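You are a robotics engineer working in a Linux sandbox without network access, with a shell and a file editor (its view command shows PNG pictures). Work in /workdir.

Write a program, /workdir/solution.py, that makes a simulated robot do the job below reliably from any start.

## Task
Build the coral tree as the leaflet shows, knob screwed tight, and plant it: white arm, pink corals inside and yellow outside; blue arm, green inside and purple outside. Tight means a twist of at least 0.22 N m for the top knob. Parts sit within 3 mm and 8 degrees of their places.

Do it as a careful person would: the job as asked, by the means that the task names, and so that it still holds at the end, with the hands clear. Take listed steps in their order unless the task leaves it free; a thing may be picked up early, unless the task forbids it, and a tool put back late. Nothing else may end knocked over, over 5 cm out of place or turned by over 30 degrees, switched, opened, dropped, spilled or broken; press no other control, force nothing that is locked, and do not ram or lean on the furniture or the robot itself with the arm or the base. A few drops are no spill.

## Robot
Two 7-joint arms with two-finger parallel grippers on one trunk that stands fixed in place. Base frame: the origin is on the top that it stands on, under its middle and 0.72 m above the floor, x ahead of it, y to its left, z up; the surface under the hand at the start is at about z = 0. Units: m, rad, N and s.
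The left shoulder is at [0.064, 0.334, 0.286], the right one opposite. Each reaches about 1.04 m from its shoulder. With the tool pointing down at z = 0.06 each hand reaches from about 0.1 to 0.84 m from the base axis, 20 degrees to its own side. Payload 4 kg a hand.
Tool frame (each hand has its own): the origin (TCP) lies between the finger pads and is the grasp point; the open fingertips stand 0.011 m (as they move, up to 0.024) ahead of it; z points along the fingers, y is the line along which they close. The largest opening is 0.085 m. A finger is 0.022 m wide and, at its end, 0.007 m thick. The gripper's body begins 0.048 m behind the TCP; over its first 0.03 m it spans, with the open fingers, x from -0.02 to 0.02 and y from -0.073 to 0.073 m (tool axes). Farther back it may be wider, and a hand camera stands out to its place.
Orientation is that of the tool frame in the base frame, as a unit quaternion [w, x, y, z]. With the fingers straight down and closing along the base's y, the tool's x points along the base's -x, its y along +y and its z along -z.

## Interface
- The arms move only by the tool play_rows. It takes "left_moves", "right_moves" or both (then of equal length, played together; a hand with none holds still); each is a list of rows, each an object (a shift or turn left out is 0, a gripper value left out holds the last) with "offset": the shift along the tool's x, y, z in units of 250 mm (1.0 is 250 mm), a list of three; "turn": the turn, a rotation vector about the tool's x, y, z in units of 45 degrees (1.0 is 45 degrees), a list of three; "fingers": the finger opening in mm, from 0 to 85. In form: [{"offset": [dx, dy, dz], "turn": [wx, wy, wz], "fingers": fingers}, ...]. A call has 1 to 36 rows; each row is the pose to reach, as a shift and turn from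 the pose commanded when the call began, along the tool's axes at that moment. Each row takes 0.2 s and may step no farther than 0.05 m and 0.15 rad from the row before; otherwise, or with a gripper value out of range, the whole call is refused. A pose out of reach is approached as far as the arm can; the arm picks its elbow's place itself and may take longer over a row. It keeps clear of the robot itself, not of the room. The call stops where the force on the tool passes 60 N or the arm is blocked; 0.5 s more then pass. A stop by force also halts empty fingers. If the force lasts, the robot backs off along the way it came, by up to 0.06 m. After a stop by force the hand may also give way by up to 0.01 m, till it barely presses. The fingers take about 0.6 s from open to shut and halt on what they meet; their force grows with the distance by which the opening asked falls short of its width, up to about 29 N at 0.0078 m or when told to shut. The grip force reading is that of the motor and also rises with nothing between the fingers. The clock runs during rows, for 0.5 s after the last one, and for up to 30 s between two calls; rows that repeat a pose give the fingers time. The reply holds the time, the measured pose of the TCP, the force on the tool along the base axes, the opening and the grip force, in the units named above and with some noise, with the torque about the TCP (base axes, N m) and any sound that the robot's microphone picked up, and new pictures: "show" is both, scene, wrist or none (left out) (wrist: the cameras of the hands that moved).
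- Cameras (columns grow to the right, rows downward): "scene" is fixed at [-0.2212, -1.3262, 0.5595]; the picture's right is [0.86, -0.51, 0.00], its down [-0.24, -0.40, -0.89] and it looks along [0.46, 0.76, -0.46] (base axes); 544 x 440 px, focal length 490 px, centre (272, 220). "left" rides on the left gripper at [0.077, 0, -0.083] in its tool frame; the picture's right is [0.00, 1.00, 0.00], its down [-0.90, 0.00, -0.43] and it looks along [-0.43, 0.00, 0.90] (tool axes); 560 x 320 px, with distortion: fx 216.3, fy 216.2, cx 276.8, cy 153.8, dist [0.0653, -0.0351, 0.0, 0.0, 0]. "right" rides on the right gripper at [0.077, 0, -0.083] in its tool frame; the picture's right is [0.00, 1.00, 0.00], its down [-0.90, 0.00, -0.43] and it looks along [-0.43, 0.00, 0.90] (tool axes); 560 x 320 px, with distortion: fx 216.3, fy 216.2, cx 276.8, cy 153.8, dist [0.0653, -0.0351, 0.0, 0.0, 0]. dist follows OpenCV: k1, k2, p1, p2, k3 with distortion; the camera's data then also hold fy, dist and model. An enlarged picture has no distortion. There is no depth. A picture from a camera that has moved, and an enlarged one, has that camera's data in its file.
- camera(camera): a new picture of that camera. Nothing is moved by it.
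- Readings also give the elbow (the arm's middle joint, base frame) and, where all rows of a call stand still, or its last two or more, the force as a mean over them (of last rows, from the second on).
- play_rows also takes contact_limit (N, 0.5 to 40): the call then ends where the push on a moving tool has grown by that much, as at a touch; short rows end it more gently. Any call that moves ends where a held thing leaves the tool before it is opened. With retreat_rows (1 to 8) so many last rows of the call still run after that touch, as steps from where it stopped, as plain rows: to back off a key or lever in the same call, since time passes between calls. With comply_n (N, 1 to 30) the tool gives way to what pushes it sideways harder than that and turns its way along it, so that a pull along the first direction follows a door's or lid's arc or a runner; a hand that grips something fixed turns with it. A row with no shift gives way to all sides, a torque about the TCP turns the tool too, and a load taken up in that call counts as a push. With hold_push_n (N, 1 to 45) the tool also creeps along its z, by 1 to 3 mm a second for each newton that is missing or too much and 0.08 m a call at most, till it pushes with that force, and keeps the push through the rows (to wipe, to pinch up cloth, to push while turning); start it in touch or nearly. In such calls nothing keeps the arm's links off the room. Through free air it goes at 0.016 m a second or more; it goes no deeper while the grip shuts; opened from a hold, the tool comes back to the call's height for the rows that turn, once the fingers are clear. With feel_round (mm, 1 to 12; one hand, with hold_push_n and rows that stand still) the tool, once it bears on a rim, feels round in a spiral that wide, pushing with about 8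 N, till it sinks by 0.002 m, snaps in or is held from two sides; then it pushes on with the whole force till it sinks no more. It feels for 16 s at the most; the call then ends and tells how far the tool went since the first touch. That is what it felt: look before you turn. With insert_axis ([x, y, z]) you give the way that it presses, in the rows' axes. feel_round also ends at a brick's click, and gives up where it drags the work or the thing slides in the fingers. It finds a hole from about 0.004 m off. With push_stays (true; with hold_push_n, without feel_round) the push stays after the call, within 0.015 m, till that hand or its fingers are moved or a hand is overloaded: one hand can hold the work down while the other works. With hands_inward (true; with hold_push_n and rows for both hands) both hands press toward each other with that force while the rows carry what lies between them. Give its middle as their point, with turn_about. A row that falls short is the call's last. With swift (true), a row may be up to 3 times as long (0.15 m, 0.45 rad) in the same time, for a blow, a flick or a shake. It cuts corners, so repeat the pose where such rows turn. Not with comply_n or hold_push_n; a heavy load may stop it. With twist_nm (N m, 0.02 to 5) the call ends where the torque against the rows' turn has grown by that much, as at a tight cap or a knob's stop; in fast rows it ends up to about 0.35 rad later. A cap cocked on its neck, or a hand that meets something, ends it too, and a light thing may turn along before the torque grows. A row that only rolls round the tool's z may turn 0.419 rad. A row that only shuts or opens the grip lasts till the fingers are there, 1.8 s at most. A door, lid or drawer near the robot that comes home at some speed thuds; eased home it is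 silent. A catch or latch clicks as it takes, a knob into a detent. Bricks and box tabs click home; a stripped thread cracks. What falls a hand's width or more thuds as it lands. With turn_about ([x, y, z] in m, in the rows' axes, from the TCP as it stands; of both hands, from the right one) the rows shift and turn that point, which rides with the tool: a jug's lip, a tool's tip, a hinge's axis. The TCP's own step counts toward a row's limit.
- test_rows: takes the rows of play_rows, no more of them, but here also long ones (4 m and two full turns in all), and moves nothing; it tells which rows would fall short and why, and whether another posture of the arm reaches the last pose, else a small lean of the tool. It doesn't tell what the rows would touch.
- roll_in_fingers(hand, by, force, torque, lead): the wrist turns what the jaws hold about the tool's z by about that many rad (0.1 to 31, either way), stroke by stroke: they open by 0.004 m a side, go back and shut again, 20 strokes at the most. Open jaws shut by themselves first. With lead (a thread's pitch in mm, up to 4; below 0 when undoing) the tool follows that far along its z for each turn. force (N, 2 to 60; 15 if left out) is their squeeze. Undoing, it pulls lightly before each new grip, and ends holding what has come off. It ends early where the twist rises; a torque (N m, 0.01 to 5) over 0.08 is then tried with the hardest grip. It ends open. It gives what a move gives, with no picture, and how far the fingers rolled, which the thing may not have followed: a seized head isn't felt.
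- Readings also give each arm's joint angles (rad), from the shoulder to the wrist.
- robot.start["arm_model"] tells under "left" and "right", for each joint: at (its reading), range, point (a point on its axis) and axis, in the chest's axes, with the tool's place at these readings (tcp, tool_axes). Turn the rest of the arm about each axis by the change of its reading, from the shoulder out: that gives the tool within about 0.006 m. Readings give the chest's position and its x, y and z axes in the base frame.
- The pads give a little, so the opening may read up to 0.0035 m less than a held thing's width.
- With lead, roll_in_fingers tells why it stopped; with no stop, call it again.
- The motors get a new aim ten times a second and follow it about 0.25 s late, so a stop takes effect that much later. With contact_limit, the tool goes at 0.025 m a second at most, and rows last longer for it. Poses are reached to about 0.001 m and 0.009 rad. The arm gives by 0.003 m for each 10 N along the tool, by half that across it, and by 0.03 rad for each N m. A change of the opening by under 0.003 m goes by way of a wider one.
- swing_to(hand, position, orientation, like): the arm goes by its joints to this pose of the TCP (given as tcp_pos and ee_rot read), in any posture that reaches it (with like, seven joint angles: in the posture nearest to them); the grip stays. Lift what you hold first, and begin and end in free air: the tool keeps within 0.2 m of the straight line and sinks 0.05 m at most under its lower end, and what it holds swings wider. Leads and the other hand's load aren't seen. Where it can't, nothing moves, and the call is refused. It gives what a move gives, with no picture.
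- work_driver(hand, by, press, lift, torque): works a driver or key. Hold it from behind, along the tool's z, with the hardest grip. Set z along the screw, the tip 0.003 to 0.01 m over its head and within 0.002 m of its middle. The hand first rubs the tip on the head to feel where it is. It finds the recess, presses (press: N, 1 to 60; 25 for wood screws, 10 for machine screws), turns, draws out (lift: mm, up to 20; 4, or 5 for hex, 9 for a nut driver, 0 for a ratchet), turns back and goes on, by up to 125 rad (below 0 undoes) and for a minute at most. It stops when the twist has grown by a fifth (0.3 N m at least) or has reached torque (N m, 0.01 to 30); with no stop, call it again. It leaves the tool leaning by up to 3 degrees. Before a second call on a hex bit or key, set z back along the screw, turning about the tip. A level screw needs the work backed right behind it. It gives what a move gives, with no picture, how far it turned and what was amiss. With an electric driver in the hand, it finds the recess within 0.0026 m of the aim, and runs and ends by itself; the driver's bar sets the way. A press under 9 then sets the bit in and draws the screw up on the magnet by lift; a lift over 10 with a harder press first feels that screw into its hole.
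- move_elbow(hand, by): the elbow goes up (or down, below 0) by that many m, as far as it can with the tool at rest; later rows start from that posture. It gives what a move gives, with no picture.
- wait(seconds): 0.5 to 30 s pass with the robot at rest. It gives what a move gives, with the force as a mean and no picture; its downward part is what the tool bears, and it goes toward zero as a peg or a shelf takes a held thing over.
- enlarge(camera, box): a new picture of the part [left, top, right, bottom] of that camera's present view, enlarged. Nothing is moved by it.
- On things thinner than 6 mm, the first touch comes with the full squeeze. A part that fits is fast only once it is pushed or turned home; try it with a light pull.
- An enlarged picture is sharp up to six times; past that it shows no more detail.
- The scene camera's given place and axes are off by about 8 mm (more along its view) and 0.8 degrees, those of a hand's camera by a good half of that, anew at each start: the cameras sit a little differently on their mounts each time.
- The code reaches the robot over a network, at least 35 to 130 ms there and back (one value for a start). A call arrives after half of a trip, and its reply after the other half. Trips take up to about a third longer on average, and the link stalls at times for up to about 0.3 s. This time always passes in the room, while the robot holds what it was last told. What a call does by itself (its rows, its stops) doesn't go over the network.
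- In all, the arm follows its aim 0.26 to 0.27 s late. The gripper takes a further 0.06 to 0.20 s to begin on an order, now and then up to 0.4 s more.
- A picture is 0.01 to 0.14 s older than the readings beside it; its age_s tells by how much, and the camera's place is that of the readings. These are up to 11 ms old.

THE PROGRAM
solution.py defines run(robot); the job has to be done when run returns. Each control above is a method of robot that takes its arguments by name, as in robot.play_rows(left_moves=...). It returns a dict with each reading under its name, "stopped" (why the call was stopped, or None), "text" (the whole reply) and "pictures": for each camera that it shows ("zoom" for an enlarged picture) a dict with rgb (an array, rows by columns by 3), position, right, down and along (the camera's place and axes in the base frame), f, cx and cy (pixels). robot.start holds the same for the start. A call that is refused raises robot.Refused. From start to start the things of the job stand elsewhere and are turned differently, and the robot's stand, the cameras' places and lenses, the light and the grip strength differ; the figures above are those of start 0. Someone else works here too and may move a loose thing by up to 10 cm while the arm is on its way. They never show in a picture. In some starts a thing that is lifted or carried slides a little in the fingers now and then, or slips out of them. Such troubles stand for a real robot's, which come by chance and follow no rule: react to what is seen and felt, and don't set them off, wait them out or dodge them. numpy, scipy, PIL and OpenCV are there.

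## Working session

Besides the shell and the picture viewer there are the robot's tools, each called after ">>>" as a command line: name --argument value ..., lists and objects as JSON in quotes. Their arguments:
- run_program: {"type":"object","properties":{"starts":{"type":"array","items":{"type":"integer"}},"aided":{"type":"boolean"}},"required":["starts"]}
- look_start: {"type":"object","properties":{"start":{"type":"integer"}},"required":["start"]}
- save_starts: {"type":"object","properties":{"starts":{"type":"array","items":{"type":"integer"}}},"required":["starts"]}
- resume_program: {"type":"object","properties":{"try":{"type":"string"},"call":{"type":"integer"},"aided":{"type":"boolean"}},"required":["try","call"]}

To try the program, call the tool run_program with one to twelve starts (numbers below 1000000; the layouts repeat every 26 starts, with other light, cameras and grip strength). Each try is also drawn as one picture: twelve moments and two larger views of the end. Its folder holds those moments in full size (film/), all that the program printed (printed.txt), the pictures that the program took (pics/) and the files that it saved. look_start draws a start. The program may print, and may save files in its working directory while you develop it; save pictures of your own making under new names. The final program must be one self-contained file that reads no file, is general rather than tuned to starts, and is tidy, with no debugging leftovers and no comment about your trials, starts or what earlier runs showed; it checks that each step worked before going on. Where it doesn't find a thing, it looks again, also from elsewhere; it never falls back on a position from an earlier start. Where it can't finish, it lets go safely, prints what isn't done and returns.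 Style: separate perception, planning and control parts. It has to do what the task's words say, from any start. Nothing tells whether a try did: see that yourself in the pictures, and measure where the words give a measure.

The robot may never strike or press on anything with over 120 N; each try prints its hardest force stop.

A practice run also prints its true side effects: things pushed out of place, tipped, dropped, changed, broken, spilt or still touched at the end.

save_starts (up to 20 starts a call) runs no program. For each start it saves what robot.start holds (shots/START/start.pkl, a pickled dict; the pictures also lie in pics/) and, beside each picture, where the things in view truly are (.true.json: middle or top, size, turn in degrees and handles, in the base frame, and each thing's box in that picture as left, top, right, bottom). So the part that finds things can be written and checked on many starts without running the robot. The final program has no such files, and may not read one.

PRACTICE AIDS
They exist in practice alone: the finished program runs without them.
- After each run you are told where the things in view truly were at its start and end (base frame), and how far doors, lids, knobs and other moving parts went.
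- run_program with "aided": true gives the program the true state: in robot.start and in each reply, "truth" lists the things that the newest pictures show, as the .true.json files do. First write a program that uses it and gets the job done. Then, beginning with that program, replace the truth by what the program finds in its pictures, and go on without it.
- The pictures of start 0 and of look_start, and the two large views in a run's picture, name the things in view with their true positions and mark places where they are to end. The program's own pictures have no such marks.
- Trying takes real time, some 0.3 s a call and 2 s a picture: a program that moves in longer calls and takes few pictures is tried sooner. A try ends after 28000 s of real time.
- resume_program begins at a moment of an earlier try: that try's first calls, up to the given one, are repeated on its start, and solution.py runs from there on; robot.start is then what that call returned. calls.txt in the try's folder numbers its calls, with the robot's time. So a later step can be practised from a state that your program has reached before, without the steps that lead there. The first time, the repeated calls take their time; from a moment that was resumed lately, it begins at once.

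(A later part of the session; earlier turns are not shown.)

```bash
cd /workdir && cat src/1_geometry.py src/2_kit.py
```

```text
"""Builds the coral tree as its leaflet shows, screws the knob tight and plants the corals.

The file has six parts: geometry, the kit, perception, planning, control and the job itself.
Poses are 4 x 4 matrices in the base frame unless said otherwise; units are m, rad, N and N m.
"""
import itertools
import math
from contextlib import contextmanager, suppress
from dataclasses import dataclass, field, replace
from functools import lru_cache

import cv2
import numpy as np
from scipy.optimize import least_squares, linear_sum_assignment
from scipy.spatial.transform import Rotation

# ======================================================================================
# Geometry
# ======================================================================================

X, Y, Z = np.eye(3)
DEGREE = np.pi / 180


def frame(position=(0, 0, 0), rotation=None):
    pose = np.eye(4)
    pose[:3, 3] = position
    if rotation is not None:
        pose[:3, :3] = rotation
    return pose


def shift(x=0.0, y=0.0, z=0.0):
    return frame((x, y, z))


def turn(vector):
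    return frame(rotation=cv2.Rodrigues(np.asarray(vector, float))[0])


def twist(six):
    """The pose given by a shift and a rotation vector."""
    return frame(six[:3]) @ turn(six[3:])


def on_table(x, y, yaw=0.0, z=0.0):
    return twist((x, y, z, 0, 0, yaw))


def inverse(pose):
    return frame(-pose[:3, 3] @ pose[:3, :3], pose[:3, :3].T)


def apply(pose, points):
    return np.asarray(points) @ pose[:3, :3].T + pose[:3, 3]


def rotation_vector(pose):
    return Rotation.from_matrix(pose[:3, :3]).as_rotvec()


def distance(a, b):
    return float(np.linalg.norm(a[:3, 3] - b[:3, 3]))


def angle(a, b):
    return float(np.arccos(np.clip((np.sum(a[:3, :3] * b[:3, :3]) - 1) / 2, -1, 1)))


def step_between(a, b):
    """The shift and rotation vector that lead from a to b, in a's axes."""
    step = inverse(a) @ b
    return np.r_[step[:3, 3], rotation_vector(step)]


def straight(a, b):
    """Poses along the straight way from a to b."""
    n = math.ceil(max(distance(a, b) / 0.02, angle(a, b) / 0.12, 1))
    step = step_between(a, b)
    return [a @ twist(step * k / n) for k in range(n + 1)]


def pointing_down(yaw, tilt=0.0):
    """Tool axes with the fingers down; a positive tilt brings the camera over the fingertips."""
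    return turn(Z * yaw) @ turn(Y * (np.pi + tilt))


def ring(radius, z, x=0.0, y=0.0, corners=24):
    a = np.arange(corners) * 2 * np.pi / corners
    return np.c_[x + radius * np.cos(a), y + radius * np.sin(a), np.full(corners, z)]


def rectangle(length, width, z):
    return np.array([(a * length / 2, b * width / 2, z) for a, b in ((1, 1), (-1, 1), (-1, -1), (1, -1))])


def ball(centre, radius):
    k = np.arange(160) + 0.5
    z = 1 - k / 80
    flat = np.sqrt(1 - z * z)
    return np.add(centre, radius * np.c_[flat * np.cos(2.39996 * k), flat * np.sin(2.39996 * k), z])


class Solid:
    """A box or an upright cylinder, kept as ten planes so that many are tested at once."""

    NORMALS = np.vstack([ring(1, 0, corners=8), Z, -Z])

    def __init__(self, pose, size, is_round=False):
        self.pose, self.size, self.is_round = pose, np.array(size, float), is_round
        reach = np.abs(self.NORMALS) @ self.size / 2
        if is_round:
            reach[:8] = self.size[0] / 2
        normals = self.NORMALS @ pose[:3, :3].T
        self.planes = np.c_[normals, -reach - normals @ pose[:3, 3]].astype(np.float32)
        half = np.abs(pose[:3, :3]) @ self.size / 2
        self.low, self.high = pose[:3, 3] - half, pose[:3, 3] + half

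    def moved(self, pose):
        return Solid(pose @ self.pose, self.size, self.is_round)

    def grown(self, margin):
        return Solid(self.pose, self.size + 2 * margin, self.is_round)

    def corners(self):
        shape = ring(0.5, 0, corners=12) if self.is_round else rectangle(1, 1, 0)
        return apply(self.pose, np.vstack([shape - Z / 2, shape + Z / 2]) * self.size)

    def gap(self, points):
        """A lower bound of each point's distance; below zero inside."""
        flat = np.reshape(points, (-1, 3)).astype(np.float32)
        return (self.planes[:, :3] @ flat.T + self.planes[:, 3:]).max(0).reshape(np.shape(points)[:-1])

    def spheres(self, largest=0.010):
        """Rows of (x, y, z, radius) that fill the solid and mark its corners."""
        radius = min(largest, self.size.min() / 2)
        room = self.size / 2 - radius
        axes = [np.linspace(-r, r, int(np.ceil(2 * r / (1.6 * radius) - 1e-6)) + 1) for r in room]
        centres = np.array(list(itertools.product(*axes)))
        if self.is_round:
            out = np.linalg.norm(centres[:, :2], axis=1, keepdims=True)
            centres[:, :2] *= np.minimum(1, room[0] / (out + 1e-9))
        return np.vstack([np.insert(apply(self.pose, centres), 3, radius, axis=1),
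                          np.insert(self.corners(), 3, 0, axis=1)])


def block(xs, ys, zs):
    spans = np.array([xs, ys, zs], float)
    return Solid(frame(spans.mean(1)), np.ptp(spans, axis=1))


def slab(length, width, foot, top, x=0.0, y=0.0, is_round=False):
    return Solid(shift(x, y, (foot + top) / 2), (length, width, top - foot), is_round)


def cylinder(diameter, foot, top, x=0.0, y=0.0):
    return slab(diameter, diameter, foot, top, x, y, is_round=True)


def rod(start, end, diameter):
    along = np.subtract(end, start)
    axes = Rotation.align_vectors([along], [Z])[0].as_matrix()
    return Solid(frame(start + along / 2, axes), (diameter, diameter, np.linalg.norm(along)), is_round=True)


def hidden(eye, points, solids, margin=0.0):
    """For each point, whether one of the solids, grown by the margin, stands between it and the eye."""
    if not solids or not len(points):
        return np.zeros(len(points), bool)
    planes = np.array([s.planes for s in solids], float)
    at_eye = (planes[..., :3] @ eye + planes[..., 3] - margin)[..., None]
    slope = planes[..., :3] @ (points - eye).T + 1e-12
    crossing = -at_eye / slope
    enter = np.where(slope < 0, crossing, 0).max(1)
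    leave = np.where(slope > 0, crossing, 1).min(1)
    return (np.maximum(enter, 0) < np.minimum(leave, 0.985)).any(0)


# ======================================================================================
# The kit, the leaflet's steps and the shape of the robot
# ======================================================================================


@dataclass(eq=False)
class Contour:
    """A convex shape whose outline shows in a picture: one of its cues is higher inside than outside."""
    corners: np.ndarray
    cues: str                       # names, parted by spaces
    facing: np.ndarray = None       # set for a flat shape, which is seen from this side only
    is_hole: bool = False

    def shows(self, eye, up):
        """Whether it shows to that eye. A face does so only if it is lit from above."""
        if self.facing is None:
            return True
        if not self.is_hole and up @ self.facing < 0.5:
            return False
        sight = eye - self.corners.mean(0)
        return sight @ self.facing > 0.15 * np.linalg.norm(sight)


@dataclass(eq=False)
class Kind:
    """A kind of thing. Its frame lies in the middle of its body's underside, x along the long side."""
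    name: str
    size: tuple                     # of the body, which is what the fingers hold
    colour: str
    contours: list
    fits: int = 2                   # in how many turns about z it fits its seat; 0 for any
    is_round: bool = False
    extras: list = field(default_factory=list)      # solids besides the body
    peg: float = 0.0                # length of the peg under the body

    def __post_init__(self):
        self.solids = [slab(*self.size[:2], 0, self.size[2], is_round=self.is_round)] + self.extras
        self.middle = Z * self.size[2] / 2
        self.corners = np.vstack([solid.corners() for solid in self.solids])
        self.grip_floor = 0.0018 if self.size[2] < 0.02 else max(0.005, self.size[2] - 0.028)
        self.radius = max(np.linalg.norm(c.corners - self.middle, axis=1).max() for c in self.contours)


def through_holes(height, square=True, round_at=(), radius=0.0055, colour="dark"):
    holes = []
    for z, facing in ((height, Z), (0.0, -Z)):
        shapes = [rectangle(0.021, 0.021, z)] * square + [ring(radius, z, x) for x in round_at]
        holes += [Contour(shape, "warm" if colour == "blue" else "dark", facing, is_hole=True) for shape in shapes]
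    return holes


def bright_part(name, size, colour, fits, round_at=(), is_round=False):
    """A part whose upper face stands out from its shaded sides."""
    corners = np.vstack([ring(size[0] / 2, z, corners=36) if is_round else rectangle(*size[:2], z) for z in (size[2], 0.0)])
    faces = [Contour(corners[(corners - corners.mean(0)) @ facing > 0], colour, facing)
             for facing in (Z, -Z) + (X, -X, Y, -Y) * (not is_round)]
    return Kind(name, size, colour, faces + through_holes(size[2], True, round_at, colour=colour), fits, is_round)


def dark_part(name, size, fits, holes, bevel=0.0003):
    """A part of which the silhouette stands out: it is darker or bluer than its shadow."""
    corners = np.vstack([rectangle(size[0] - 2 * bevel, size[1] - 2 * bevel, z) for z in (bevel, size[2] - bevel)])
    return Kind(name, size, "dark", [Contour(corners, "dark slate")] + holes, fits)


@lru_cache(None)
def close_up(kind):
    """The kind as it shows between the fingers: by its top as well as its silhouette, against any background."""
    faces = [contour for contour in kind.contours if not contour.is_hole]
    if faces[0].facing is not None:
        more = [Contour(np.vstack([face.corners for face in faces]), kind.colour + " white dark")]
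    else:
        more = [Contour(faces[0].corners[4:], "white dark", Z)] * (kind.colour == "dark")
    return replace(kind, contours=kind.contours + more)


@lru_cache(None)
def peg_hole(colour):
    """The mouth of a hole for a coral's peg in a face of that colour."""
    return Kind("hole", (0.011, 0.011, 0.0), colour, through_holes(0.0, False, (0.0,), colour=colour)[:1], 0, True)


def coral(colour, height):
    """A coloured crown on a grey disc with a peg. Its frame lies level with the tray's top when it stands there."""
    disc = Contour(np.vstack([ring(0.0137, 0.002), ring(0.0137, 0.012)]), "white slate")
    peg = Contour(np.vstack([ring(0.0048, 0.002), ring(0.0048, -0.013), ring(0.0035, -0.016)]), "white slate")
    return Kind(colour + " coral", (0.028, 0.028, 0.008), colour, [disc, peg], 0, True,
                [cylinder(0.027, 0.010, height), cylinder(0.010, -0.016, 0)], peg=0.016)


def rests(kind):
    """The poses in which the kind can lie on a level face: upright, and for a stocky one on its side."""
    is_stocky = kind.size[2] > 0.8 * kind.size[0]
    return [np.eye(4)] + [shift(z=kind.size[0] / 2) @ turn(Y * np.pi / 2)] * is_stocky


PLATE_TOP, POST_TOP, STUD_TOP, PIN_TOP = 0.012, 0.168, 0.185, 0.033
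PINS = [(x, y) for x in (-0.072, 0.072) for y in (-0.016, 0.016)]
TRAY_HOLES = [shift(x, y, 0.022) for x in (-0.081, -0.027, 0.027, 0.081) for y in (-0.028, 0.028)]

STAND = Kind("stand", (0.22, 0.13, PLATE_TOP), "slate",
             [Contour(rectangle(0.219, 0.129, PLATE_TOP - 0.0003), "slate", Z),
              Contour(np.vstack([ring(0.004, POST_TOP), ring(0.004, STUD_TOP - 0.001)]), "white")],
             extras=[slab(0.02, 0.02, 0, POST_TOP), cylinder(0.009, POST_TOP, STUD_TOP)]
             + [cylinder(0.009, 0, PIN_TOP, x, y) for x, y in PINS])
TRAY = dark_part("tray", (0.22, 0.11, 0.022), 2, [], 0.0008)
WEIGHT = dark_part("ballast weight", (0.06, 0.048, 0.016), 2, through_holes(0.016, False, (-0.016, 0.016), 0.005), 0.0005)
SHORT_COLLAR = dark_part("short collar", (0.03, 0.03, 0.025), 4, through_holes(0.025))
LONG_COLLAR = bright_part("long collar", (0.03, 0.03, 0.05), "white", 4)
WHITE_ARM = bright_part("white arm", (0.31, 0.036, 0.012), "white", 2, (-0.13, -0.08, 0.08, 0.13))
BLUE_ARM = bright_part("blue arm", (0.26, 0.036, 0.012), "blue", 2, (-0.11, -0.06, 0.06, 0.11))
TAG = bright_part("number tag", (0.048, 0.048, 0.008), "yellow", 4, is_round=True)
KNOB = Kind("top knob", (0.036, 0.036, 0.035), "orange",
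            [Contour(np.vstack([ring(0.0177, 0.0), ring(0.0177, 0.026), ring(0.011, 0.035)]), "orange")], 0, True)
PINK, GREEN, YELLOW, PURPLE = coral("pink", 0.038), coral("green", 0.030), coral("yellow", 0.053), coral("purple", 0.045)
ARMS, CORALS = (WHITE_ARM, BLUE_ARM), (PINK, GREEN, YELLOW, PURPLE)

LEAFLET_WIDTH, LEAFLET_SLOPE = 0.42, 62 * DEGREE
THREAD_LENGTH, THREAD_PITCH = 0.005, 0.001
TIGHT = 0.22


@dataclass(eq=False)
class Step:
    """A step of the leaflet: a part sinks by `depth` into its seat, which is given in the frame of its base."""
    kind: Kind
    base: Kind
    seat: np.ndarray
    depth: float


def leaflet_steps():
    steps = [Step(WEIGHT, STAND, on_table(x, 0, 90 * DEGREE, PLATE_TOP), PIN_TOP - PLATE_TOP) for x in (-0.072, 0.072)]
    height = PLATE_TOP
    for kind, yaw in ((LONG_COLLAR, 0), (WHITE_ARM, 0), (LONG_COLLAR, 0), (BLUE_ARM, 90), (SHORT_COLLAR, 0), (TAG, 0)):
        steps.append(Step(kind, STAND, on_table(0, 0, yaw * DEGREE, height), STUD_TOP - height))
        height += kind.size[2]
    steps.append(Step(KNOB, STAND, shift(z=height + THREAD_LENGTH), STUD_TOP - height - THREAD_LENGTH))
    for kind, base, x in ((PINK, WHITE_ARM, 0.08), (YELLOW, WHITE_ARM, 0.13),
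                          (GREEN, BLUE_ARM, 0.06), (PURPLE, BLUE_ARM, 0.11)):
        steps += [Step(kind, base, shift(side * x, 0, base.size[2]), kind.peg) for side in (-1, 1)]
    return steps


STEPS = leaflet_steps()
KIT = [STAND, TRAY] + [step.kind for step in STEPS]

WIDE_OPEN = 0.085
CAMERA_MOUNT = shift(0.077, 0, -0.0827) @ turn(Y * -25.5 * DEGREE) @ turn(Z * 90 * DEGREE)
TRUNK = [cylinder(0.11, 0, 0.1), block((-0.12, 0.08), (-0.03, 0.03), (0, 0.105)), rod((0, 0, 0.1), (-0.2, 0, 0.85), 0.06)]


def fingertip(opening):
    """How far the fingertips stand ahead of the TCP: they move on an arc."""
    return 0.05715 * np.sqrt(1 - ((opening / 2 - 0.0052) / 0.05715) ** 2) - 0.0327


def hand_shape(opening):
    """The hand in the tool frame, as three lists of solids: fingers, knuckles, and all behind them."""
    half, tip = opening / 2, fingertip(opening)
    fingers, knuckles = [], []
    for side in (-1, 1):
        fingers += [block((-0.011, 0.011), side * np.add(half, (0, 0.007)), (tip - 0.038, tip)),
                    block((-0.009, 0.009), side * np.add(half, (0.005, 0.0145)), (tip - 0.038, tip - 0.008))]
        knuckles += [block((-0.019, 0.019), side * np.add(half, (0, 0.034)), (tip - 0.054, tip - 0.036)),
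                     block((-0.020, 0.020), (side * 0.3 * half, side * min(half + 0.046, 0.075)), (-0.056, tip - 0.050))]
    behind = [block((-0.020, 0.020), (-0.073, 0.073), (-0.100, -0.048)),        # body
              block((-0.055, -0.031), (-0.013, 0.013), (-0.126, -0.084)),       # cable socket
              block((0.067, 0.102), (-0.014, 0.014), (-0.119, -0.083)),         # hand camera
              block((0.036, 0.072), (-0.010, 0.010), (-0.128, -0.098)),         # its stalk
              block((0.038, 0.081), (-0.047, 0.047), (-0.178, -0.142)),         # housing on the wrist
              cylinder(0.080, -0.150, -0.086)]                                  # coupling
    return fingers, knuckles, behind


class Kinematics:
    """An arm whose shoulder axes meet, as do those of its wrist; with all joints at zero it points straight up."""

    def __init__(self, model, chest):
        placed, points, axes = chest, [], []
        for reading, point, axis in zip(model["at"], model["point"], np.array(model["axis"])):
            points.append(apply(placed, point))
            axes.append(placed[:3, :3] @ axis)
            placed = placed @ frame(point) @ turn(-reading * axis) @ inverse(frame(point))
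        tool = placed @ frame(model["tcp"], np.transpose(model["tool_axes"]))
        self.signs = np.sign(np.sum(axes, axis=1))
        self.shoulder = np.r_[points[0][:2], points[1][2]]
        self.lengths = np.diff([points[1][2], points[3][2], points[5][2], tool[2, 3]])
        self.flange = frame(rotation=tool[:3, :3])
        self.low, self.high = np.transpose(model["range"])
        self.column = cylinder(0.115, 0, self.shoulder[2] + 0.14, *self.shoulder[:2])

    def forward(self, joints):
        """The places of the elbow and the wrist, and the tool's pose."""
        a = self.signs * joints
        pose, places = frame(self.shoulder), []
        for k, length in enumerate(self.lengths):
            pose = pose @ turn(Z * a[2 * k]) @ turn(Y * a[2 * k + 1]) @ shift(z=length)
            places.append(pose[:3, 3])
        return places[0], places[1], pose @ turn(Z * a[6]) @ self.flange

    def wrist(self, tool):
        return tool[:3, 3] - self.lengths[2] * tool[:3, 2]

    def solve(self, tool, near=None):
        """The joint angles that give this pose with the elbow up, or None; `near` keeps the wrist from flipping."""
        upper, fore, _ = self.lengths
        x, y, z = self.wrist(tool) - self.shoulder
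        bend = (x * x + y * y + z * z - upper ** 2 - fore ** 2) / (2 * upper * fore)
        if abs(bend) > 0.95:
            return None
        swing, elbow = math.atan2(y, x), math.acos(bend)
        lift = math.atan2(math.hypot(x, y), z) - math.atan2(fore * math.sin(elbow), upper + fore * bend)
        rest = (turn(Z * swing) @ turn(Y * (lift + elbow))).T @ tool @ self.flange.T
        side = math.copysign(1, rest[0, 2] if near is None else
                             rest[0, 2] * math.cos(near[4]) + rest[1, 2] * math.sin(self.signs[4] * near[4]))
        return self.signs * (swing, lift, 0, elbow, math.atan2(side * rest[1, 2], side * rest[0, 2]),
                             side * math.acos(max(-1, min(1, rest[2, 2]))),
                             math.atan2(side * rest[2, 1], -side * rest[2, 0]))

    def strain(self, joints):
        """A cost that rises near the joints' ends."""
        if joints is None:
            return math.inf
        left = np.minimum(joints - self.low, self.high - joints)
        left[3] = min(left[3], joints[3] - 0.3)
        return math.inf if left.min() < 0.03 else float((np.maximum(1 - left / 0.25, 0) ** 2).sum())

    def links(self, joints):
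        """The column, the upper arm and the forearm as solids."""
        elbow, wrist, tool = self.forward(joints)
        ends = np.vstack([np.linspace(self.shoulder, elbow, 4), wrist, apply(tool, -0.15 * Z)])
        return [self.column] + [rod(a, b, 0.1) for a, b in zip(ends, ends[1:])]
```

```bash
cd /workdir && cat src/4_scene.py src/6_control.py
```

```text
def find_leaflet(views, stand):
    """The middle of the leaflet's foot. It leans back behind the stand, where the views agree on its print."""
    across, up = np.meshgrid(np.arange(-0.36, 0.36, 0.003), np.arange(0.01, 0.14, 0.003))
    face = np.dstack([up * math.cos(LEAFLET_SLOPE), across, up * math.sin(LEAFLET_SLOPE)])
    prints = [(view.cue("white", 1.5) - view.cue("white", 6)) * ~view.mask(view.hand_solids) for view in views]
    window = np.ones(round(LEAFLET_WIDTH / 0.003))
    best = (-math.inf, None)
    for x, yaw in itertools.product(np.arange(0.07, 0.34, 0.005), np.arange(-12, 13, 2) * DEGREE):
        foot = on_table(stand[0, 3] + x, stand[1, 3], yaw)
        pixels = [view.project(apply(foot, face)) for view in views]
        patches = np.array([sample(image, at) * view.contains(at) for view, image, at in zip(views, prints, pixels)])
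        agreement = (patches.sum(0) ** 2 - (patches ** 2).sum(0)).sum(0)
        score = np.convolve(agreement, window, "same")
        if score.max() > best[0]:
            best = (score.max(), foot @ shift(y=across[0, score > 0.98 * score.max()].mean() if score.max() > 0 else 0))
    return best[1]


def leaning_wall(foot, width):
    """A thick wall that rises from the y axis of this frame and leans back toward its x, like a leaflet."""
    run = UNKNOWN_HEIGHT / math.tan(LEAFLET_SLOPE)
    face = block((0, 0.15), (-width / 2, width / 2), (0, UNKNOWN_HEIGHT / math.sin(LEAFLET_SLOPE)))
    back = block((run, 1.0), (-width / 2, width / 2), (0, UNKNOWN_HEIGHT))
    return [face.moved(foot @ turn(Y * (np.pi / 2 - LEAFLET_SLOPE))), back.moved(foot)]


LANDMARKS = (STAND, BLUE_ARM, WHITE_ARM, TAG, KNOB, TRAY)
UNKNOWN_HEIGHT = 0.3        # what stands on parts of the table that have not been looked at may be this tall
SURROUNDINGS = [block((-1, 1), (-2, 2), (-0.1, 0)), block((0.72, 1), (-2, 2), (0, 1.5))]    # table, and beyond it


@dataclass(eq=False)
class Thing:
    kind: Kind
    pose: np.ndarray
    base: "Thing" = None        # what it sits on, if not on the table
    state: str = "loose"        # or "held", "lost" or "fitted"

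    @property
    def stands(self):
        """Whether it rests at a known place."""
        return self.state in ("loose", "fitted") and (self.base is None or self.base.stands)

    @property
    def is_toppled(self):
        return bool(self.pose[2, 2] < 0.7)

    @property
    def root(self):
        """The lowest thing of the stack that it belongs to."""
        return self.base.root if self.base else self

    @property
    def solids(self):
        return [solid.moved(self.pose) for solid in self.kind.solids]

    @property
    def middle(self):
        return apply(self.pose, self.kind.middle)

    def lies_under(self, point):
        body = self.solids[0]
        return body.low[2] < point[2] and body.gap(np.r_[point[:2], body.high[2]]) < 0.001

    def lose(self):
        self.state, self.base = "lost", None


class Scene:
    """What is known of the things on the table."""

    def __init__(self, fixtures):
        self.things = []
        self.fixtures = fixtures
        self.leaflet = []
        self.span = ()          # the stretch of y in which the table is known to hold nothing but the kit
        self.unknown = [block((-0.3, 1), (-2, 2), (0, UNKNOWN_HEIGHT))]

    def all(self, kind, state=None):
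        return [thing for thing in self.things if thing.kind is kind and state in (None, thing.state)]

    def missing(self):
        return [kind for kind in dict.fromkeys(KIT) if len(self.all(kind)) < KIT.count(kind)]

    def lost(self):
        return [thing for thing in self.things if thing.state == "lost"]

    def standing(self, without=()):
        return [thing for thing in self.things if thing.stands and thing not in without]

    def lying_about(self, without=()):
        """The parts that lie on the table by themselves."""
        return [thing for thing in self.standing(without) if thing.base is None and thing.kind not in (STAND, TRAY)]

    def obstacles(self, without=()):
        solids = SURROUNDINGS + TRUNK + self.leaflet + self.unknown
        for thing in self.standing(without):
            solids += [solid.grown(0.002) for solid in thing.solids] if thing in self.lying_about() else thing.solids
        return solids

    def blockers(self, thing=None, level=0.0):
        """What may hide the thing, or anything that rests at that level, from a camera."""
        floor = (thing.solids[0].low[2] if thing else level) + 0.003
        others = [other for other in self.things if other is not thing and (other.stands or other.state == "held")]
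        solids = self.fixtures + self.leaflet + [solid for other in others for solid in other.solids]
        return [solid for solid in solids if solid.high[2] > floor]

    def move(self, thing, pose):
        """Notes a thing's new pose; what sits on it goes along."""
        change = pose @ inverse(thing.pose)
        thing.pose = pose
        for other in self.things:
            if other.base is thing:
                self.move(other, change @ other.pose)

    @contextmanager
    def supposing(self, poses):
        """For the time being, takes these things to be at those poses."""
        before = {thing: thing.pose for thing in poses}
        for thing in poses:
            thing.pose = poses[thing]
        yield
        for thing in poses:
            thing.pose = before[thing]

    def sight(self, views, thing, spread=0.012, swivel=0.15):
        """The best fit of the thing at or near its noted pose, rated by edges and colour."""
        kind, blockers = thing.kind, self.blockers(thing)
        freedom = PLANAR if kind.fits or thing.is_toppled else SLIDING
        rough = search(views[0], kind, thing.pose, spread, turns_within(kind, swivel * bool(kind.fits)), blockers)
        there, near = (by_colour(refine(views, kind, pose, blockers, None, freedom), kind, blockers)
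                       for pose in (thing.pose, rough))
        return near if near.quality > there.quality + 0.1 else there

    def sight_above(self, views, kind, seat, most):
        """The best fit of the kind in that seat, or straight above it by so much at the most."""
        blockers = self.blockers(level=seat[2, 3])
        fits = [refine(views, close_up(kind), shift(z=height) @ seat, blockers, None, RISING) for height in np.arange(0, most, 0.005)]
        return max((by_colour(seen, close_up(kind), blockers) for seen in fits), key=lambda s: s.quality)

    def update(self, views, thing):
        """Corrects the thing's pose if it shows clearly. Gives whether it shows at all."""
        seen = self.sight(views, thing)
        if seen.quality > 0.6:
            self.move(thing, seen.pose)
        return seen.quality > 0.42 and distance(seen.pose, thing.pose) < 0.003

    def follow(self, view, thing):
        """Leans the thing's pose toward what a glimpse of it shows. Gives False if the two disagree."""
        seen = self.sight([view], thing, 0.008, 0.0)
        agrees = seen.quality > 0.4 and distance(seen.pose, thing.pose) < 0.0025
        if agrees and seen.quality > 0.78:
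            self.move(thing, thing.pose @ twist(0.4 * step_between(thing.pose, seen.pose)))
        return agrees or seen.in_sight < 0.3

    def update_by_hole(self, view, base, place):
        """Shifts the base to where the view shows its hole for a peg. Gives False if the hole is not there."""
        seen = locate(view, peg_hole(base.kind.colour), base.pose @ place, self.blockers(base), 0.01, 0.0)
        if seen.quality > 0.75 and seen.in_sight > 0.6:
            self.move(base.root, frame((seen.pose - base.pose @ place)[:3, 3]) @ base.root.pose)
        return seen.quality > 0.6 or seen.in_sight < 0.6

    def is_at_hand(self, view, thing):
        """Whether the thing lies between the open fingers, as far as the view can tell."""
        seen = locate(view, close_up(thing.kind), thing.pose, self.blockers(thing), 0.003, 0.0)
        return seen.quality > 0.3 or seen.in_sight < 0.25

    def lacks(self, views, coral):
        """Whether the coral's place is in sight and its colour does not show there."""
        shares, weights = crown_shares(views, [coral.pose], self.blockers(coral))
        return weights[0] > 0.01 and shares[0, CORALS.index(coral.kind)] < 0.05

    def review(self, views):
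        """Updates the things that views from above ought to show plainly, and notes those that are gone."""
        for thing in self.standing():
            blockers, least = self.blockers(thing), 0.3 if thing.kind is STAND else 0.5
            plain = [view for view in views if (view.eye - thing.middle)[2] > 0.85 * np.linalg.norm(view.eye - thing.middle)
                     and outline(view, thing.kind, thing.pose, blockers)[3] > least]
            if not (plain and thing.stands):
                continue
            if thing.kind.peg:
                if not thing.base or self.lacks(plain, thing):
                    thing.lose()
            elif thing.base and thing.kind in ARMS:
                self.move(thing, refine(plain, thing.kind, thing.pose, blockers, None, TURNING, (0.007, 0.003, 0.0015)).pose)
            elif not thing.base and not self.update(plain, thing):
                thing.lose()

    def level_at(self, point):
        """The height of the face that a thing with its middle at this point would rest on, or be sunk in."""
        return max([0.0] + [thing.solids[0].high[2] for thing in self.standing()
                            if thing.kind.size[0] > 0.04 and thing.lies_under(point)])

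    def seats(self, kind):
        """The empty seats that a thing of this kind can drop into, each as (base, place, whether it belongs there)."""
        seats = [(base, step.seat, step.kind is kind) for step in STEPS for base in self.all(step.base)
                 if step.kind is kind or kind.peg and step.kind.peg]
        seats += [(tray, hole, False) for tray in self.all(TRAY) for hole in TRAY_HOLES if kind.peg]
        return [(base, place, belongs) for base, place, belongs in seats
                if base.stands and all(distance(base.pose @ place, thing.pose) > 0.004 for thing in self.standing())]

    def candidates(self, views, kind, is_anywhere=False):
        """Sightings of the kind where nothing else is known to be, best first: upright on the table, or anywhere."""
        found = []
        supports = [thing for thing in self.standing() if is_anywhere and thing.kind.size[0] > 0.05]
        for level in {0.0} | {round(thing.solids[0].high[2], 3) for thing in supports}:
            blockers = self.blockers(level=level)
            for rest in rests(kind)[:1 + is_anywhere]:
                for seen in (detect_corals(views, kind, blockers, level) if kind.peg else
                             detect_parts(views, kind, blockers, shift(z=level) @ rest)):
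                    if abs(self.level_at(apply(seen.pose, kind.middle)) - level) < 0.002:
                        found.append(replace(seen, quality=seen.quality * self.plausibility(views, kind, seen.pose)))
        return apart(found, kind)

    def plainest(self, views, kind):
        """The best sighting of the kind in any single view, or None."""
        return max((seen for view in views for seen in self.candidates([view], kind)), key=lambda s: s.quality, default=None)

    def plausibility(self, views, kind, pose):
        """A factor on the quality of a sighting. The tray is told from other dark boxes by its corals."""
        factor = 1.0 if abs(pose[2, 3]) < 0.001 else 0.85
        if any(thing.kind.colour == kind.colour and thing.lies_under(apply(pose, kind.middle)) for thing in self.standing()):
            factor *= 0.7
        if kind is TRAY:
            planted = sum(len(self.all(coral, "fitted")) for coral in CORALS)
            factor *= 0.5 + min(0.9, 2 * np.sort(coral_shares(views, pose).max(1))[min(planted, 7):].mean())
        if kind not in LANDMARKS and any(solid.gap(pose[:3, 3]) < 0.01 for solid in self.unknown):
            factor *= 0.7
        return factor

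    def settle(self, thing, pose):
        """Notes that a lost thing has been found at this pose."""
        alike = [pose @ turn(Z * by) for by in np.linspace(0, 2 * np.pi, thing.kind.fits or 1, endpoint=False)]
        self.move(thing, min(alike, key=lambda each: angle(each, thing.pose)))
        for base, place, belongs in self.seats(thing.kind):
            off = (base.pose @ place - pose)[:3, 3]
            if pose[2, 2] > 0.99 and math.hypot(*off[:2]) < 0.008 and abs(off[2]) < 0.002 + thing.kind.peg:
                thing.pose, thing.base = base.pose @ place, base
                thing.state = "fitted" if belongs and thing.kind is not KNOB else "loose"
                return
        thing.state = "loose"
        self.fence()

    def discover(self, views, kinds):
        """Adds the things of these kinds that are still missing and show clearly in the views."""
        for kind in kinds:
            for seen in self.candidates(views, kind) if kind in self.missing() else ():
                if seen.quality > 0.56 and kind in self.missing() and all(
                        distance(seen.pose, twin.pose) > 0.9 * kind.size[1] for twin in self.all(kind)):
                    self.things.append(Thing(kind, seen.pose))

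    def read_tray(self, views):
        """Notes which coral stands in which hole of the tray."""
        tray = self.all(TRAY)[0]
        _, kinds = linear_sum_assignment(np.tile(coral_shares(views, tray.pose), 2), maximize=True)
        self.things = [thing for thing in self.things if thing.kind not in CORALS]
        self.things += [Thing(CORALS[k % 4], tray.pose @ hole, tray) for k, hole in zip(kinds, TRAY_HOLES)]

    def calibrate(self, views, is_first=True):
        """Calibrates the camera that took these views on the well-marked things that several of them show.

        The first camera also measures these things; the second one is fitted to that.
        """
        for spread in (0.025, 0.006):
            groups = {}
            for thing in self.standing():
                if thing.kind in LANDMARKS:
                    blockers = self.blockers(thing)
                    group = [locate(view, thing.kind, thing.pose, blockers, spread, 0.03) for view in views
                             if outline(view, thing.kind, thing.pose, blockers)[3] > 0.5]
                    groups[thing] = [seen for seen in group if seen.quality > 0.5]
            groups = {thing: group for thing, group in groups.items() if len(group) > 1}
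            if not groups:
                return False
            poses = fit_camera(views[0].camera, list(groups.values()), None if is_first else [thing.pose for thing in groups])
            for thing, pose in zip(groups, poses) if is_first else ():
                self.move(thing, pose)
            for view in views:
                view.refresh()
        return True

    def note_leaflet(self, views):
        """Walls in the leaflet, and all that lies farther back than its top edge."""
        foot = find_leaflet(views, self.all(STAND)[0].pose)
        behind = block((foot[0, 3] + 0.18, 2), (-2, 2), (0, UNKNOWN_HEIGHT + 0.03))
        self.leaflet = leaning_wall(foot, LEAFLET_WIDTH + 0.04) + [behind]

    def free_holes(self, tray, coral):
        others = self.standing([tray, coral])
        return [hole for hole in TRAY_HOLES if all(distance(tray.pose @ hole, other.pose) > 0.03 for other in others)]

    def fence(self):
        """Takes the table between the outermost things of the kit as known, and walls in the rest."""
        ys = [y for thing in self.standing() for solid in thing.solids for y in (solid.low[1], solid.high[1])]
        ys += self.span
        self.span = (min(ys), max(ys))
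        self.unknown = (leaning_wall(on_table(0.3, min(ys) - 0.04, -np.pi / 2), 1.2)
                        + leaning_wall(on_table(0.3, max(ys) + 0.04, np.pi / 2), 1.2))


def crown_shares(views, poses, blockers=()):
    """For corals at these poses: how much of each coral's colour shows at their crowns, and how well they are seen."""
    points = np.array([apply(pose, ball((0, 0, 0.022), 0.008)) for pose in poses])
    total, weights = np.zeros((len(points), len(CORALS))), np.full(len(points), 1e-6)
    for view in views:
        pixels, sights = view.project(points), view.eye - points.mean(1)
        weight = (sights[:, 2] / np.linalg.norm(sights, axis=1)) ** 6 * view.contains(pixels).all(1)
        weight *= ~hidden(view.eye, points.mean(1), view.hand_solids + list(blockers), 0.003)
        total += np.transpose([sample(view.likeness(kind.colour), pixels).mean(1) * weight for kind in CORALS])
        weights += weight
    return total / weights[:, None], weights


def coral_shares(views, tray):
    """For each hole of a tray at that pose, how much of each coral's colour shows above it."""
    return crown_shares(views, tray @ TRAY_HOLES)[0]

# ======================================================================================
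# Control
# ======================================================================================

ROW_TIME, MOST_ROWS = 0.2, 36
CAREFUL, CREEPING = 0.025, 0.01     # speeds where a touch is possible, and where it is likely
SLIDE = 0.012                       # a load may have slid down by this much in the fingers


class Mishap(Exception):
    """Something did not go as planned; the step may be tried again."""


class Arm:
    """One arm with its hand and camera.

    The place that comes with a picture is truer than the joints' reading of the tool, so the poses
    that go in and out are corrected by the difference last seen between the two.
    """

    def __init__(self, robot, side):
        start = robot.start
        self.robot, self.side = robot, side
        self.kinematics = Kinematics(start["arm_model"][side],
                                     frame(start["chest position"], np.transpose(start["chest axes"])))
        self.camera, self.lens = Camera(), start["pictures"][side]
        self.load = self.grip = self.in_hand = None
        self.is_parked = False
        self.bias = np.zeros(6)
        self.read(start)
        self.aim = self.reading

    @property
    def price(self):
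        """What it costs to bring this arm to work."""
        return 1.0 * self.is_parked + 1.0 * (not self.camera.is_calibrated)

    @property
    def pose(self):
        return self.biased(self.reading, self.bias)

    @staticmethod
    def biased(pose, bias):
        return frame(pose[:3, 3] + bias[:3], (turn(bias[3:]) @ pose)[:3, :3])

    def read(self, reply):
        def value(name):
            return np.array(reply[f"{self.side}_{name}"], float)

        self.reading = frame(value("tcp_pos"), Rotation.from_quat(np.roll(value("ee_rot"), -1)).as_matrix())
        self.joints, self.torque, self.opening = value("joint angles"), value("torque"), float(value("opening"))
        if self.load:
            self.load.pose = self.pose @ self.in_hand
        return reply["stopped"]

    def check_grip(self, stopped):
        """Notes the load as lost if the fingers close on nothing."""
        if self.load and (self.opening < self.grip.least_width - 0.0015 or "left the tool" in (stopped or "")):
            thing, self.load = self.load, None
            thing.lose()
            self.set_fingers(self.grip.width + RELEASE)
            raise Mishap(f"the {thing.kind.name} has slipped out of the fingers")

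    def play(self, steps, opening=None, **options):
        """Plays rows, each a shift and rotation vector from the present aim. Gives why they stopped, or None."""
        rows = [{"offset": list(step[:3] / 0.25), "turn": list(step[3:] / (45 * DEGREE))} for step in steps]
        if opening is not None:
            rows = [{**row, "fingers": 1000 * min(opening, WIDE_OPEN)} for row in rows]
        stopped = self.read(self.robot.play_rows(**{self.side + "_moves": rows}, **options))
        done, whole = step_between(self.aim, self.reading), steps[-1]
        weights = whole * (1, 1, 1, 0.01, 0.01, 0.01)
        self.aim = self.aim @ twist(whole * (done @ weights / (whole @ weights + 1e-12) if stopped else 1))
        if distance(self.aim, self.reading) > 0.006 or angle(self.aim, self.reading) > 0.05:
            stopped = stopped or "the arm fell short"
        if stopped and "on the row's line" not in stopped:
            self.aim = self.reading
        self.check_grip(stopped)
        return stopped

    def move(self, goal, speed=0.2, **options):
        """Goes straight to the goal and eases in. Gives why it stopped on the way, or None."""
        while True:
            step = step_between(self.aim, self.biased(goal, -self.bias))
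            n = math.ceil(max(np.linalg.norm(step[:3]) / (speed * ROW_TIME), np.linalg.norm(step[3:]) / 0.13, 1))
            shares = np.r_[np.arange(1, n), [n - 0.3] * bool(speed > 0.03), n] / n
            stopped = self.play([step * share for share in shares[:MOST_ROWS]], **options)
            if stopped or len(shares) <= MOST_ROWS:
                return stopped

    def go(self, goal, speed=0.2):
        """A straight move through free air."""
        self.expect_no_stop(self.move(goal, speed))

    def expect_no_stop(self, stopped):
        if stopped:
            self.move(shift(z=0.08) @ self.pose, CAREFUL, contact_limit=5)
            raise Mishap("the arm was stopped on its way")

    def swing(self, posture):
        """Goes to that posture by the joints. Gives whether the robot found a way."""
        aim = self.biased(self.kinematics.forward(posture)[2], -self.bias)
        quaternion = np.roll(Rotation.from_matrix(aim[:3, :3]).as_quat(), 1)
        try:
            stopped = self.read(self.robot.swing_to(hand=self.side, position=list(aim[:3, 3]), orientation=list(quaternion),
                                                    like=list(posture)))
        except self.robot.Refused:
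            return False
        self.aim = self.reading if stopped else aim
        self.check_grip(stopped)
        self.expect_no_stop(stopped)
        return True

    def swing_in_stages(self, first, last):
        """Like swing, but halves a swing that the robot will not make in one."""
        middle = (first + last) / 2
        return self.swing(last) or (abs(last - first).max() > 0.3
                                    and self.swing_in_stages(first, middle) and self.swing_in_stages(middle, last))

    def feel(self):
        """Presses the load on the rim that it has met and feels round for the way in."""
        self.play([np.zeros(6)] * 2, hold_push_n=8, feel_round=4, insert_axis=list(-self.aim[2, :3]))
        self.aim = frame(self.reading[:3, 3], self.aim[:3, :3])

    def insert(self, goal, depth):
        """Lowers the load to the goal, through an opening `depth` above it.

        Gives whether it is in, and whether it had to feel its way, which may drag the work along.
        """
        def gap():
            return self.pose[2, 3] - goal[2, 3]

        home, has_felt = min(0.6 * depth or SLIDE, SLIDE), False
        for _ in range(3):
            for height, speed in ((depth + SLIDE, CAREFUL), (depth - 0.026, CREEPING), (SLIDE, CAREFUL), (0.0003, CREEPING)):
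                if 0 < height < gap() and self.move(shift(z=height) @ goal, speed, contact_limit=8):
                    break
            before = gap()
            if not home < before < depth + SLIDE:
                break
            self.feel()
            goal, has_felt = frame((*self.pose[:2, 3], goal[2, 3]), goal[:3, :3]), True
            if not home < gap() < before - 0.002:
                break
        return gap() < home, has_felt

    def rise(self, by):
        """Goes straight up, gently at first."""
        start = self.biased(self.aim, self.bias)
        self.move(shift(z=0.02) @ start, 0.05)
        self.move(shift(z=max(by, 0.02)) @ start, 0.15)

    def put_down(self):
        """Lowers the load on to whatever is under it and lets go."""
        thing = self.load
        self.move(shift(z=-min(solid.low[2] for solid in thing.solids)) @ self.pose, CAREFUL, contact_limit=3)
        self.load = None
        thing.lose()
        self.set_fingers(self.opening + RELEASE)
        self.rise(0.08)

    def screw_tight(self, torque):
        """Turns what is between the fingers down its thread. Gives whether it then withstands that torque."""
        rolled = 0.0
        for _ in range(8):
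            reply = self.robot.roll_in_fingers(hand=self.side, by=31, lead=1000 * THREAD_PITCH, torque=torque)
            stopped = self.read(reply)
            self.aim, rolled = self.reading, rolled + reply["fingers rolled"]
            if stopped and (self.withstands(torque) or self.withstands(torque)):
                return rolled > 2 * np.pi * 0.6 * THREAD_LENGTH / THREAD_PITCH
        return False

    def withstands(self, torque):
        """Grips hard, turns a little and lets go. Gives whether the twist grew by that torque."""
        opening = self.opening
        self.set_fingers(0.0)
        stopped = self.play([np.r_[0, 0, 0, 0, 0, 0.003 * k] for k in range(1, 25)], twist_nm=torque)
        self.set_fingers(opening)
        return "torque" in (stopped or "")

    def set_fingers(self, opening):
        self.play([np.zeros(6)], opening)

    def photograph(self, points=None):
        """A view, once the arm is at rest, that is enlarged to show these points; without any, the widest view."""
        self.check_grip(self.read(self.robot.wait(seconds=0.5)))
        height, width = self.lens["rgb"].shape[:2]
        size = np.array([width, height])
        low, high = np.zeros(2), size
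        if points is not None:
            local = apply(inverse(self.pose @ CAMERA_MOUNT @ twist(self.camera.error)), points)
            pixels = (self.lens["cx"], self.lens["cy"]) + self.lens["f"] * local[:, :2] / np.maximum(local[:, 2:], 0.01)
            pixels = np.clip(pixels, 0, size)
            half = size * max(min(1.2 * (np.ptp(pixels, axis=0) / size).max(), 1), 0.3) / 2
            middle = np.clip((pixels.min(0) + pixels.max(0)) / 2, half, size - half)
            low, high = middle - half, middle + half
        picture = self.robot.enlarge(camera=self.side, box=[round(edge) for edge in (*low, *high)])["pictures"]["zoom"]
        tool = camera_place(picture) @ inverse(CAMERA_MOUNT)
        self.bias = np.r_[tool[:3, 3] - self.reading[:3, 3], rotation_vector(tool @ inverse(self.reading))]
        fingers, knuckles, _ = hand_shape(self.opening)
        own = [solid.moved(tool) for solid in fingers + knuckles] + self.kinematics.links(self.joints)[1:4]
        return View(picture, self.camera, tool, own)
```

```bash
cd /workdir && cat t42.py mock.py t30.py build.py; cat dropc.py
```

```text
from mock import *
for f in sys.argv[1:]:
    job=mock(f.split('_')[0]); restore(job,pickle.load(open(f'tmp/fail_{f}.pkl','rb'))); OUT.clear(); t0=time.time()
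    try:
        job.lookout.survey=lambda:None; job.build(); [job.pilot.park(a) for a in job.arms]; assert not job.planner.open_steps()
    except Exception as e:
        import traceback; OUT.append('FAIL %r %s'%(e,[f.name for f in traceback.extract_tb(e.__traceback__)]))
    print(f,'cpu %.0f'%(time.time()-t0),' | '.join(o for o in OUT if 'FAIL' in o or 'RELAY' in o),flush=True)
from dev import *
import core
CLOCK=[0]
def _set(a,pose):
    q=a.kinematics.solve(pose,a.joints)
    assert q is not None and a.kinematics.strain(q)<math.inf,('unreachable',P(pose),q)
    a.reading=a.aim=pose; a.joints=q
def move(a,goal,speed=.2,**k):
    CLOCK[0]+=distance(a.aim,goal)/speed+.7
    for p in straight(a.aim,goal): _set(a,p)
def swing(a,q):
    goal=a.kinematics.forward(q)[2]; CLOCK[0]+=abs(q-a.joints).max()/.32+1; a.joints=q; _set(a,goal); return True
def fingers(a,o): a.opening=o or W[0]
W=[0]
_rise=Arm.rise
def rise(a,by):
    try: _rise(a,by)
    except AssertionError: pass
Arm.rise=rise
Arm.move=move; Arm.swing=swing; Arm.set_fingers=fingers; Arm.photograph=lambda *a:None
Scene.follow=Scene.update=lambda *a,**k:True
Scene.lacks=lambda *a:False
Scene.is_at_hand=lambda *a:True
Job.check_aim=lambda *a:True
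Lookout.review=lambda *a:[]
Lookout.trace=lambda s,t:t.pose
core.locate_held=lambda *a:Sighting(None,0,[])
Arm.screw_tight=lambda *a:True
Lookout.calibrate=lambda j,a:setattr(a.camera,'is_calibrated',True)
f=Job.fetch; OUT=[]
def fetch(j,p):
    W[0]=p.grip.width
    OUT.append("%s%s:%s t%.0f o%.0f g%.0f c%.1f"%(p.thing.kind.name[:3],'' if p.seat.base and p.seat.base.kind is not TRAY else '*RELAY',p.arm.side[0],math.degrees(math.asin(p.grip.tool[2,0])),p.grip.tool[0,3]*1e3,(p.pick.opening-p.grip.width)*500,p.cost))
    return f(j,p)
Job.fetch=fetch
def mock(n):
    r=FakeRobot(); r.start=pickle.load(open(f'shots/{n}/start.pkl','rb')); job=Job(r); restore(job,pickle.load(open(f'scenes/{n}.pkl','rb')))
    for a in job.arms: swing(a,a.kinematics.solve(job.planner.parking_pose(a))); a.is_parked=a.side=='left'
    job.arms[0].camera.is_calibrated=True; sc=job.scene; sc.span=(); sc.fence()
    if len(sc.leaflet)==2: sc.leaflet.append(block(((sc.leaflet[1].pose@shift(-(1+.1595)/2))[0,3]+.18,2),(-2,2),(0,.33)))
    for a in job.arms: a.camera.gains=1
    return job
if __name__=='__main__':
  for n in sys.argv[1:]:
    job=mock(n); OUT.clear(); CLOCK[0]=0; t=time.time()
    try:
        job.lookout.survey=lambda:None; job.build(); [job.pilot.park(a) for a in job.arms]; assert not job.planner.open_steps()
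    except Exception as e:
        import traceback; OUT.append('FAIL %r %s'%(e,[f.name for f in traceback.extract_tb(e.__traceback__)]))
    print(n,'cpu %.0f sim %.0f'%(time.time()-t,CLOCK[0]),' | '.join(OUT))
from mock import *
rng=np.random.default_rng(int(sys.argv[1]))
for n in sys.argv[2:]:
  for trial in range(4):
    job=mock(n); sc=job.scene; pl=job.planner
    k=rng.choice([4,6,10,12,14,16,10,12,14,16]); step=STEPS[k]
    for s in STEPS[:k]:
        t=sc.all(s.kind,'loose')[0]; seat=pl.seat(s); t.pose,t.base,t.state=seat.pose,seat.base,'fitted'
    t=sc.all(step.kind,'loose')[0]; a,b=t.middle,pl.seat(step).pose[:3,3]; t.lose()
    while True:
        p=a+(b-a)*rng.uniform()**2+rng.normal(size=3)*.04; p[2]=.014; lv=sc.level_at(p)
        pose=on_table(*p[:2],rng.uniform(0,6.28),lv+t.kind.size[0]/2)@turn(Y*np.pi/2)
        if Room(sc.obstacles()+sc.fixtures,0).slack(load_spheres(t.kind),pose)>-.001: break
    sc.settle(t,pose); OUT.clear(); t0=time.time()
    try: [job.attempt(step) for _ in range(4)]; assert step not in pl.open_steps()
    except Exception as e: OUT.append('FAIL %r'%e); pickle.dump(snap(job),open(f'tmp/fail_{n}_{trial}.pkl','wb'))
    print(n,trial,step.kind.name,(pose[:3,3]*1e3).round(),'dir %.0f'%math.degrees(math.atan2(pose[1,2],pose[0,2])),'cpu %.0f'%(time.time()-t0),' | '.join(OUT),flush=True)
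import glob,sys
src=''.join(open(f).read() for f in sorted(glob.glob('/workdir/src/[0-9]_*.py'))).rstrip('\n')+'\n'
open('/workdir/core.py','w').write(src)
for extra in sys.argv[1:]:
    src+='\n\n'+open(extra).read()
open('/workdir/solution.py','w').write(src)
import ast,builtins,importlib,numpy,re
core=importlib.import_module('core'); text=open('/workdir/core.py').read(); tree=ast.parse(text)
N=list(ast.walk(tree))
stored={n.id for n in N if isinstance(n,ast.Name) and isinstance(n.ctx,ast.Store)}|{n.arg for n in N if isinstance(n,ast.arg)}
defs={n.name for n in N if isinstance(n,(ast.FunctionDef,ast.ClassDef))}
import symtable
def walk(t):
    for s in t.get_symbols():
        if t.get_name()!='top' and s.is_global() and s.is_referenced() and not hasattr(core,s.get_name()) and not hasattr(builtins,s.get_name()): print('UNDEFINED',s.get_name(),'in',t.get_name())
        if 0 and s.is_local() and not s.is_referenced() and not s.get_name().startswith(('_','.','self')) and not any(s.get_name() in d.get_identifiers() for d in desc(t)): print('unused local',s.get_name(),'in',t.get_name())
    for c in t.get_children(): walk(c)
def desc(t): return [d for c in t.get_children() for d in [c]+desc(c)]
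walk(symtable.symtable(text,'core','exec'))
own={n.attr for n in N if isinstance(n,ast.Attribute) and isinstance(n.ctx,ast.Store)}|defs|{n.target.id for n in N if isinstance(n,ast.AnnAssign)}|{'NORMALS'}
lib=set().union(*map(dir,(numpy,numpy.linalg,numpy.ndarray,core.cv2,core.math,core.itertools,core.Rotation,list,dict,set,str)))|{'start','Refused','play_rows','swing_to','enlarge','roll_in_fingers','wait','x','camera','test_rows'}
used={n.attr for n in N if isinstance(n,ast.Attribute) and isinstance(n.ctx,ast.Load)}
for a in used-own-lib: print('UNKNOWN ATTRIBUTE',a)
used|={n.id for n in N if isinstance(n,ast.Name) and isinstance(n.ctx,ast.Load)}
tops={t.id for n in tree.body if isinstance(n,ast.Assign) for x in n.targets for t in ast.walk(x) if isinstance(t,ast.Name)}
u=(own|tops)-used-{'run','__init__','__post_init__'}
if u: print('unused:',*sorted(u))
_f2 = Job.fetch; _DONE = set(); _RNG = []
def _fetch2(j, p):
    _f2(j, p)
    t, arm = p.thing, p.arm
    if not _RNG: _RNG.append(np.random.default_rng(int(j.scene.things[1].pose[0, 3] * 1e3)))
    rng = _RNG[0]
    if t in _DONE or t.is_toppled: return
    _DONE.add(t)
    if rng.uniform() > (0.6 if t.kind.peg else 0.3 if t.kind in (LONG_COLLAR, KNOB, SHORT_COLLAR) else 0): return
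    a = rng.uniform(0, 6.28); side = np.array([math.cos(a), math.sin(a), 0]) * rng.choice([.003, .005, .008])
    if not t.kind.peg:
        arm.move(shift(z=-.02) @ arm.pose @ turn(Y * (.8 if arm.pose[2, 0] < 0 else -.8)))
    start = arm.pose; w = arm.opening
    arm.play([np.r_[side @ start[:3, :3], 0, 0, 0] * k for k in range(1, 5)], w + .012)
    log('!! FORCED', t.kind.name)
    arm.set_fingers(0.0)
Job.fetch = _fetch2
```

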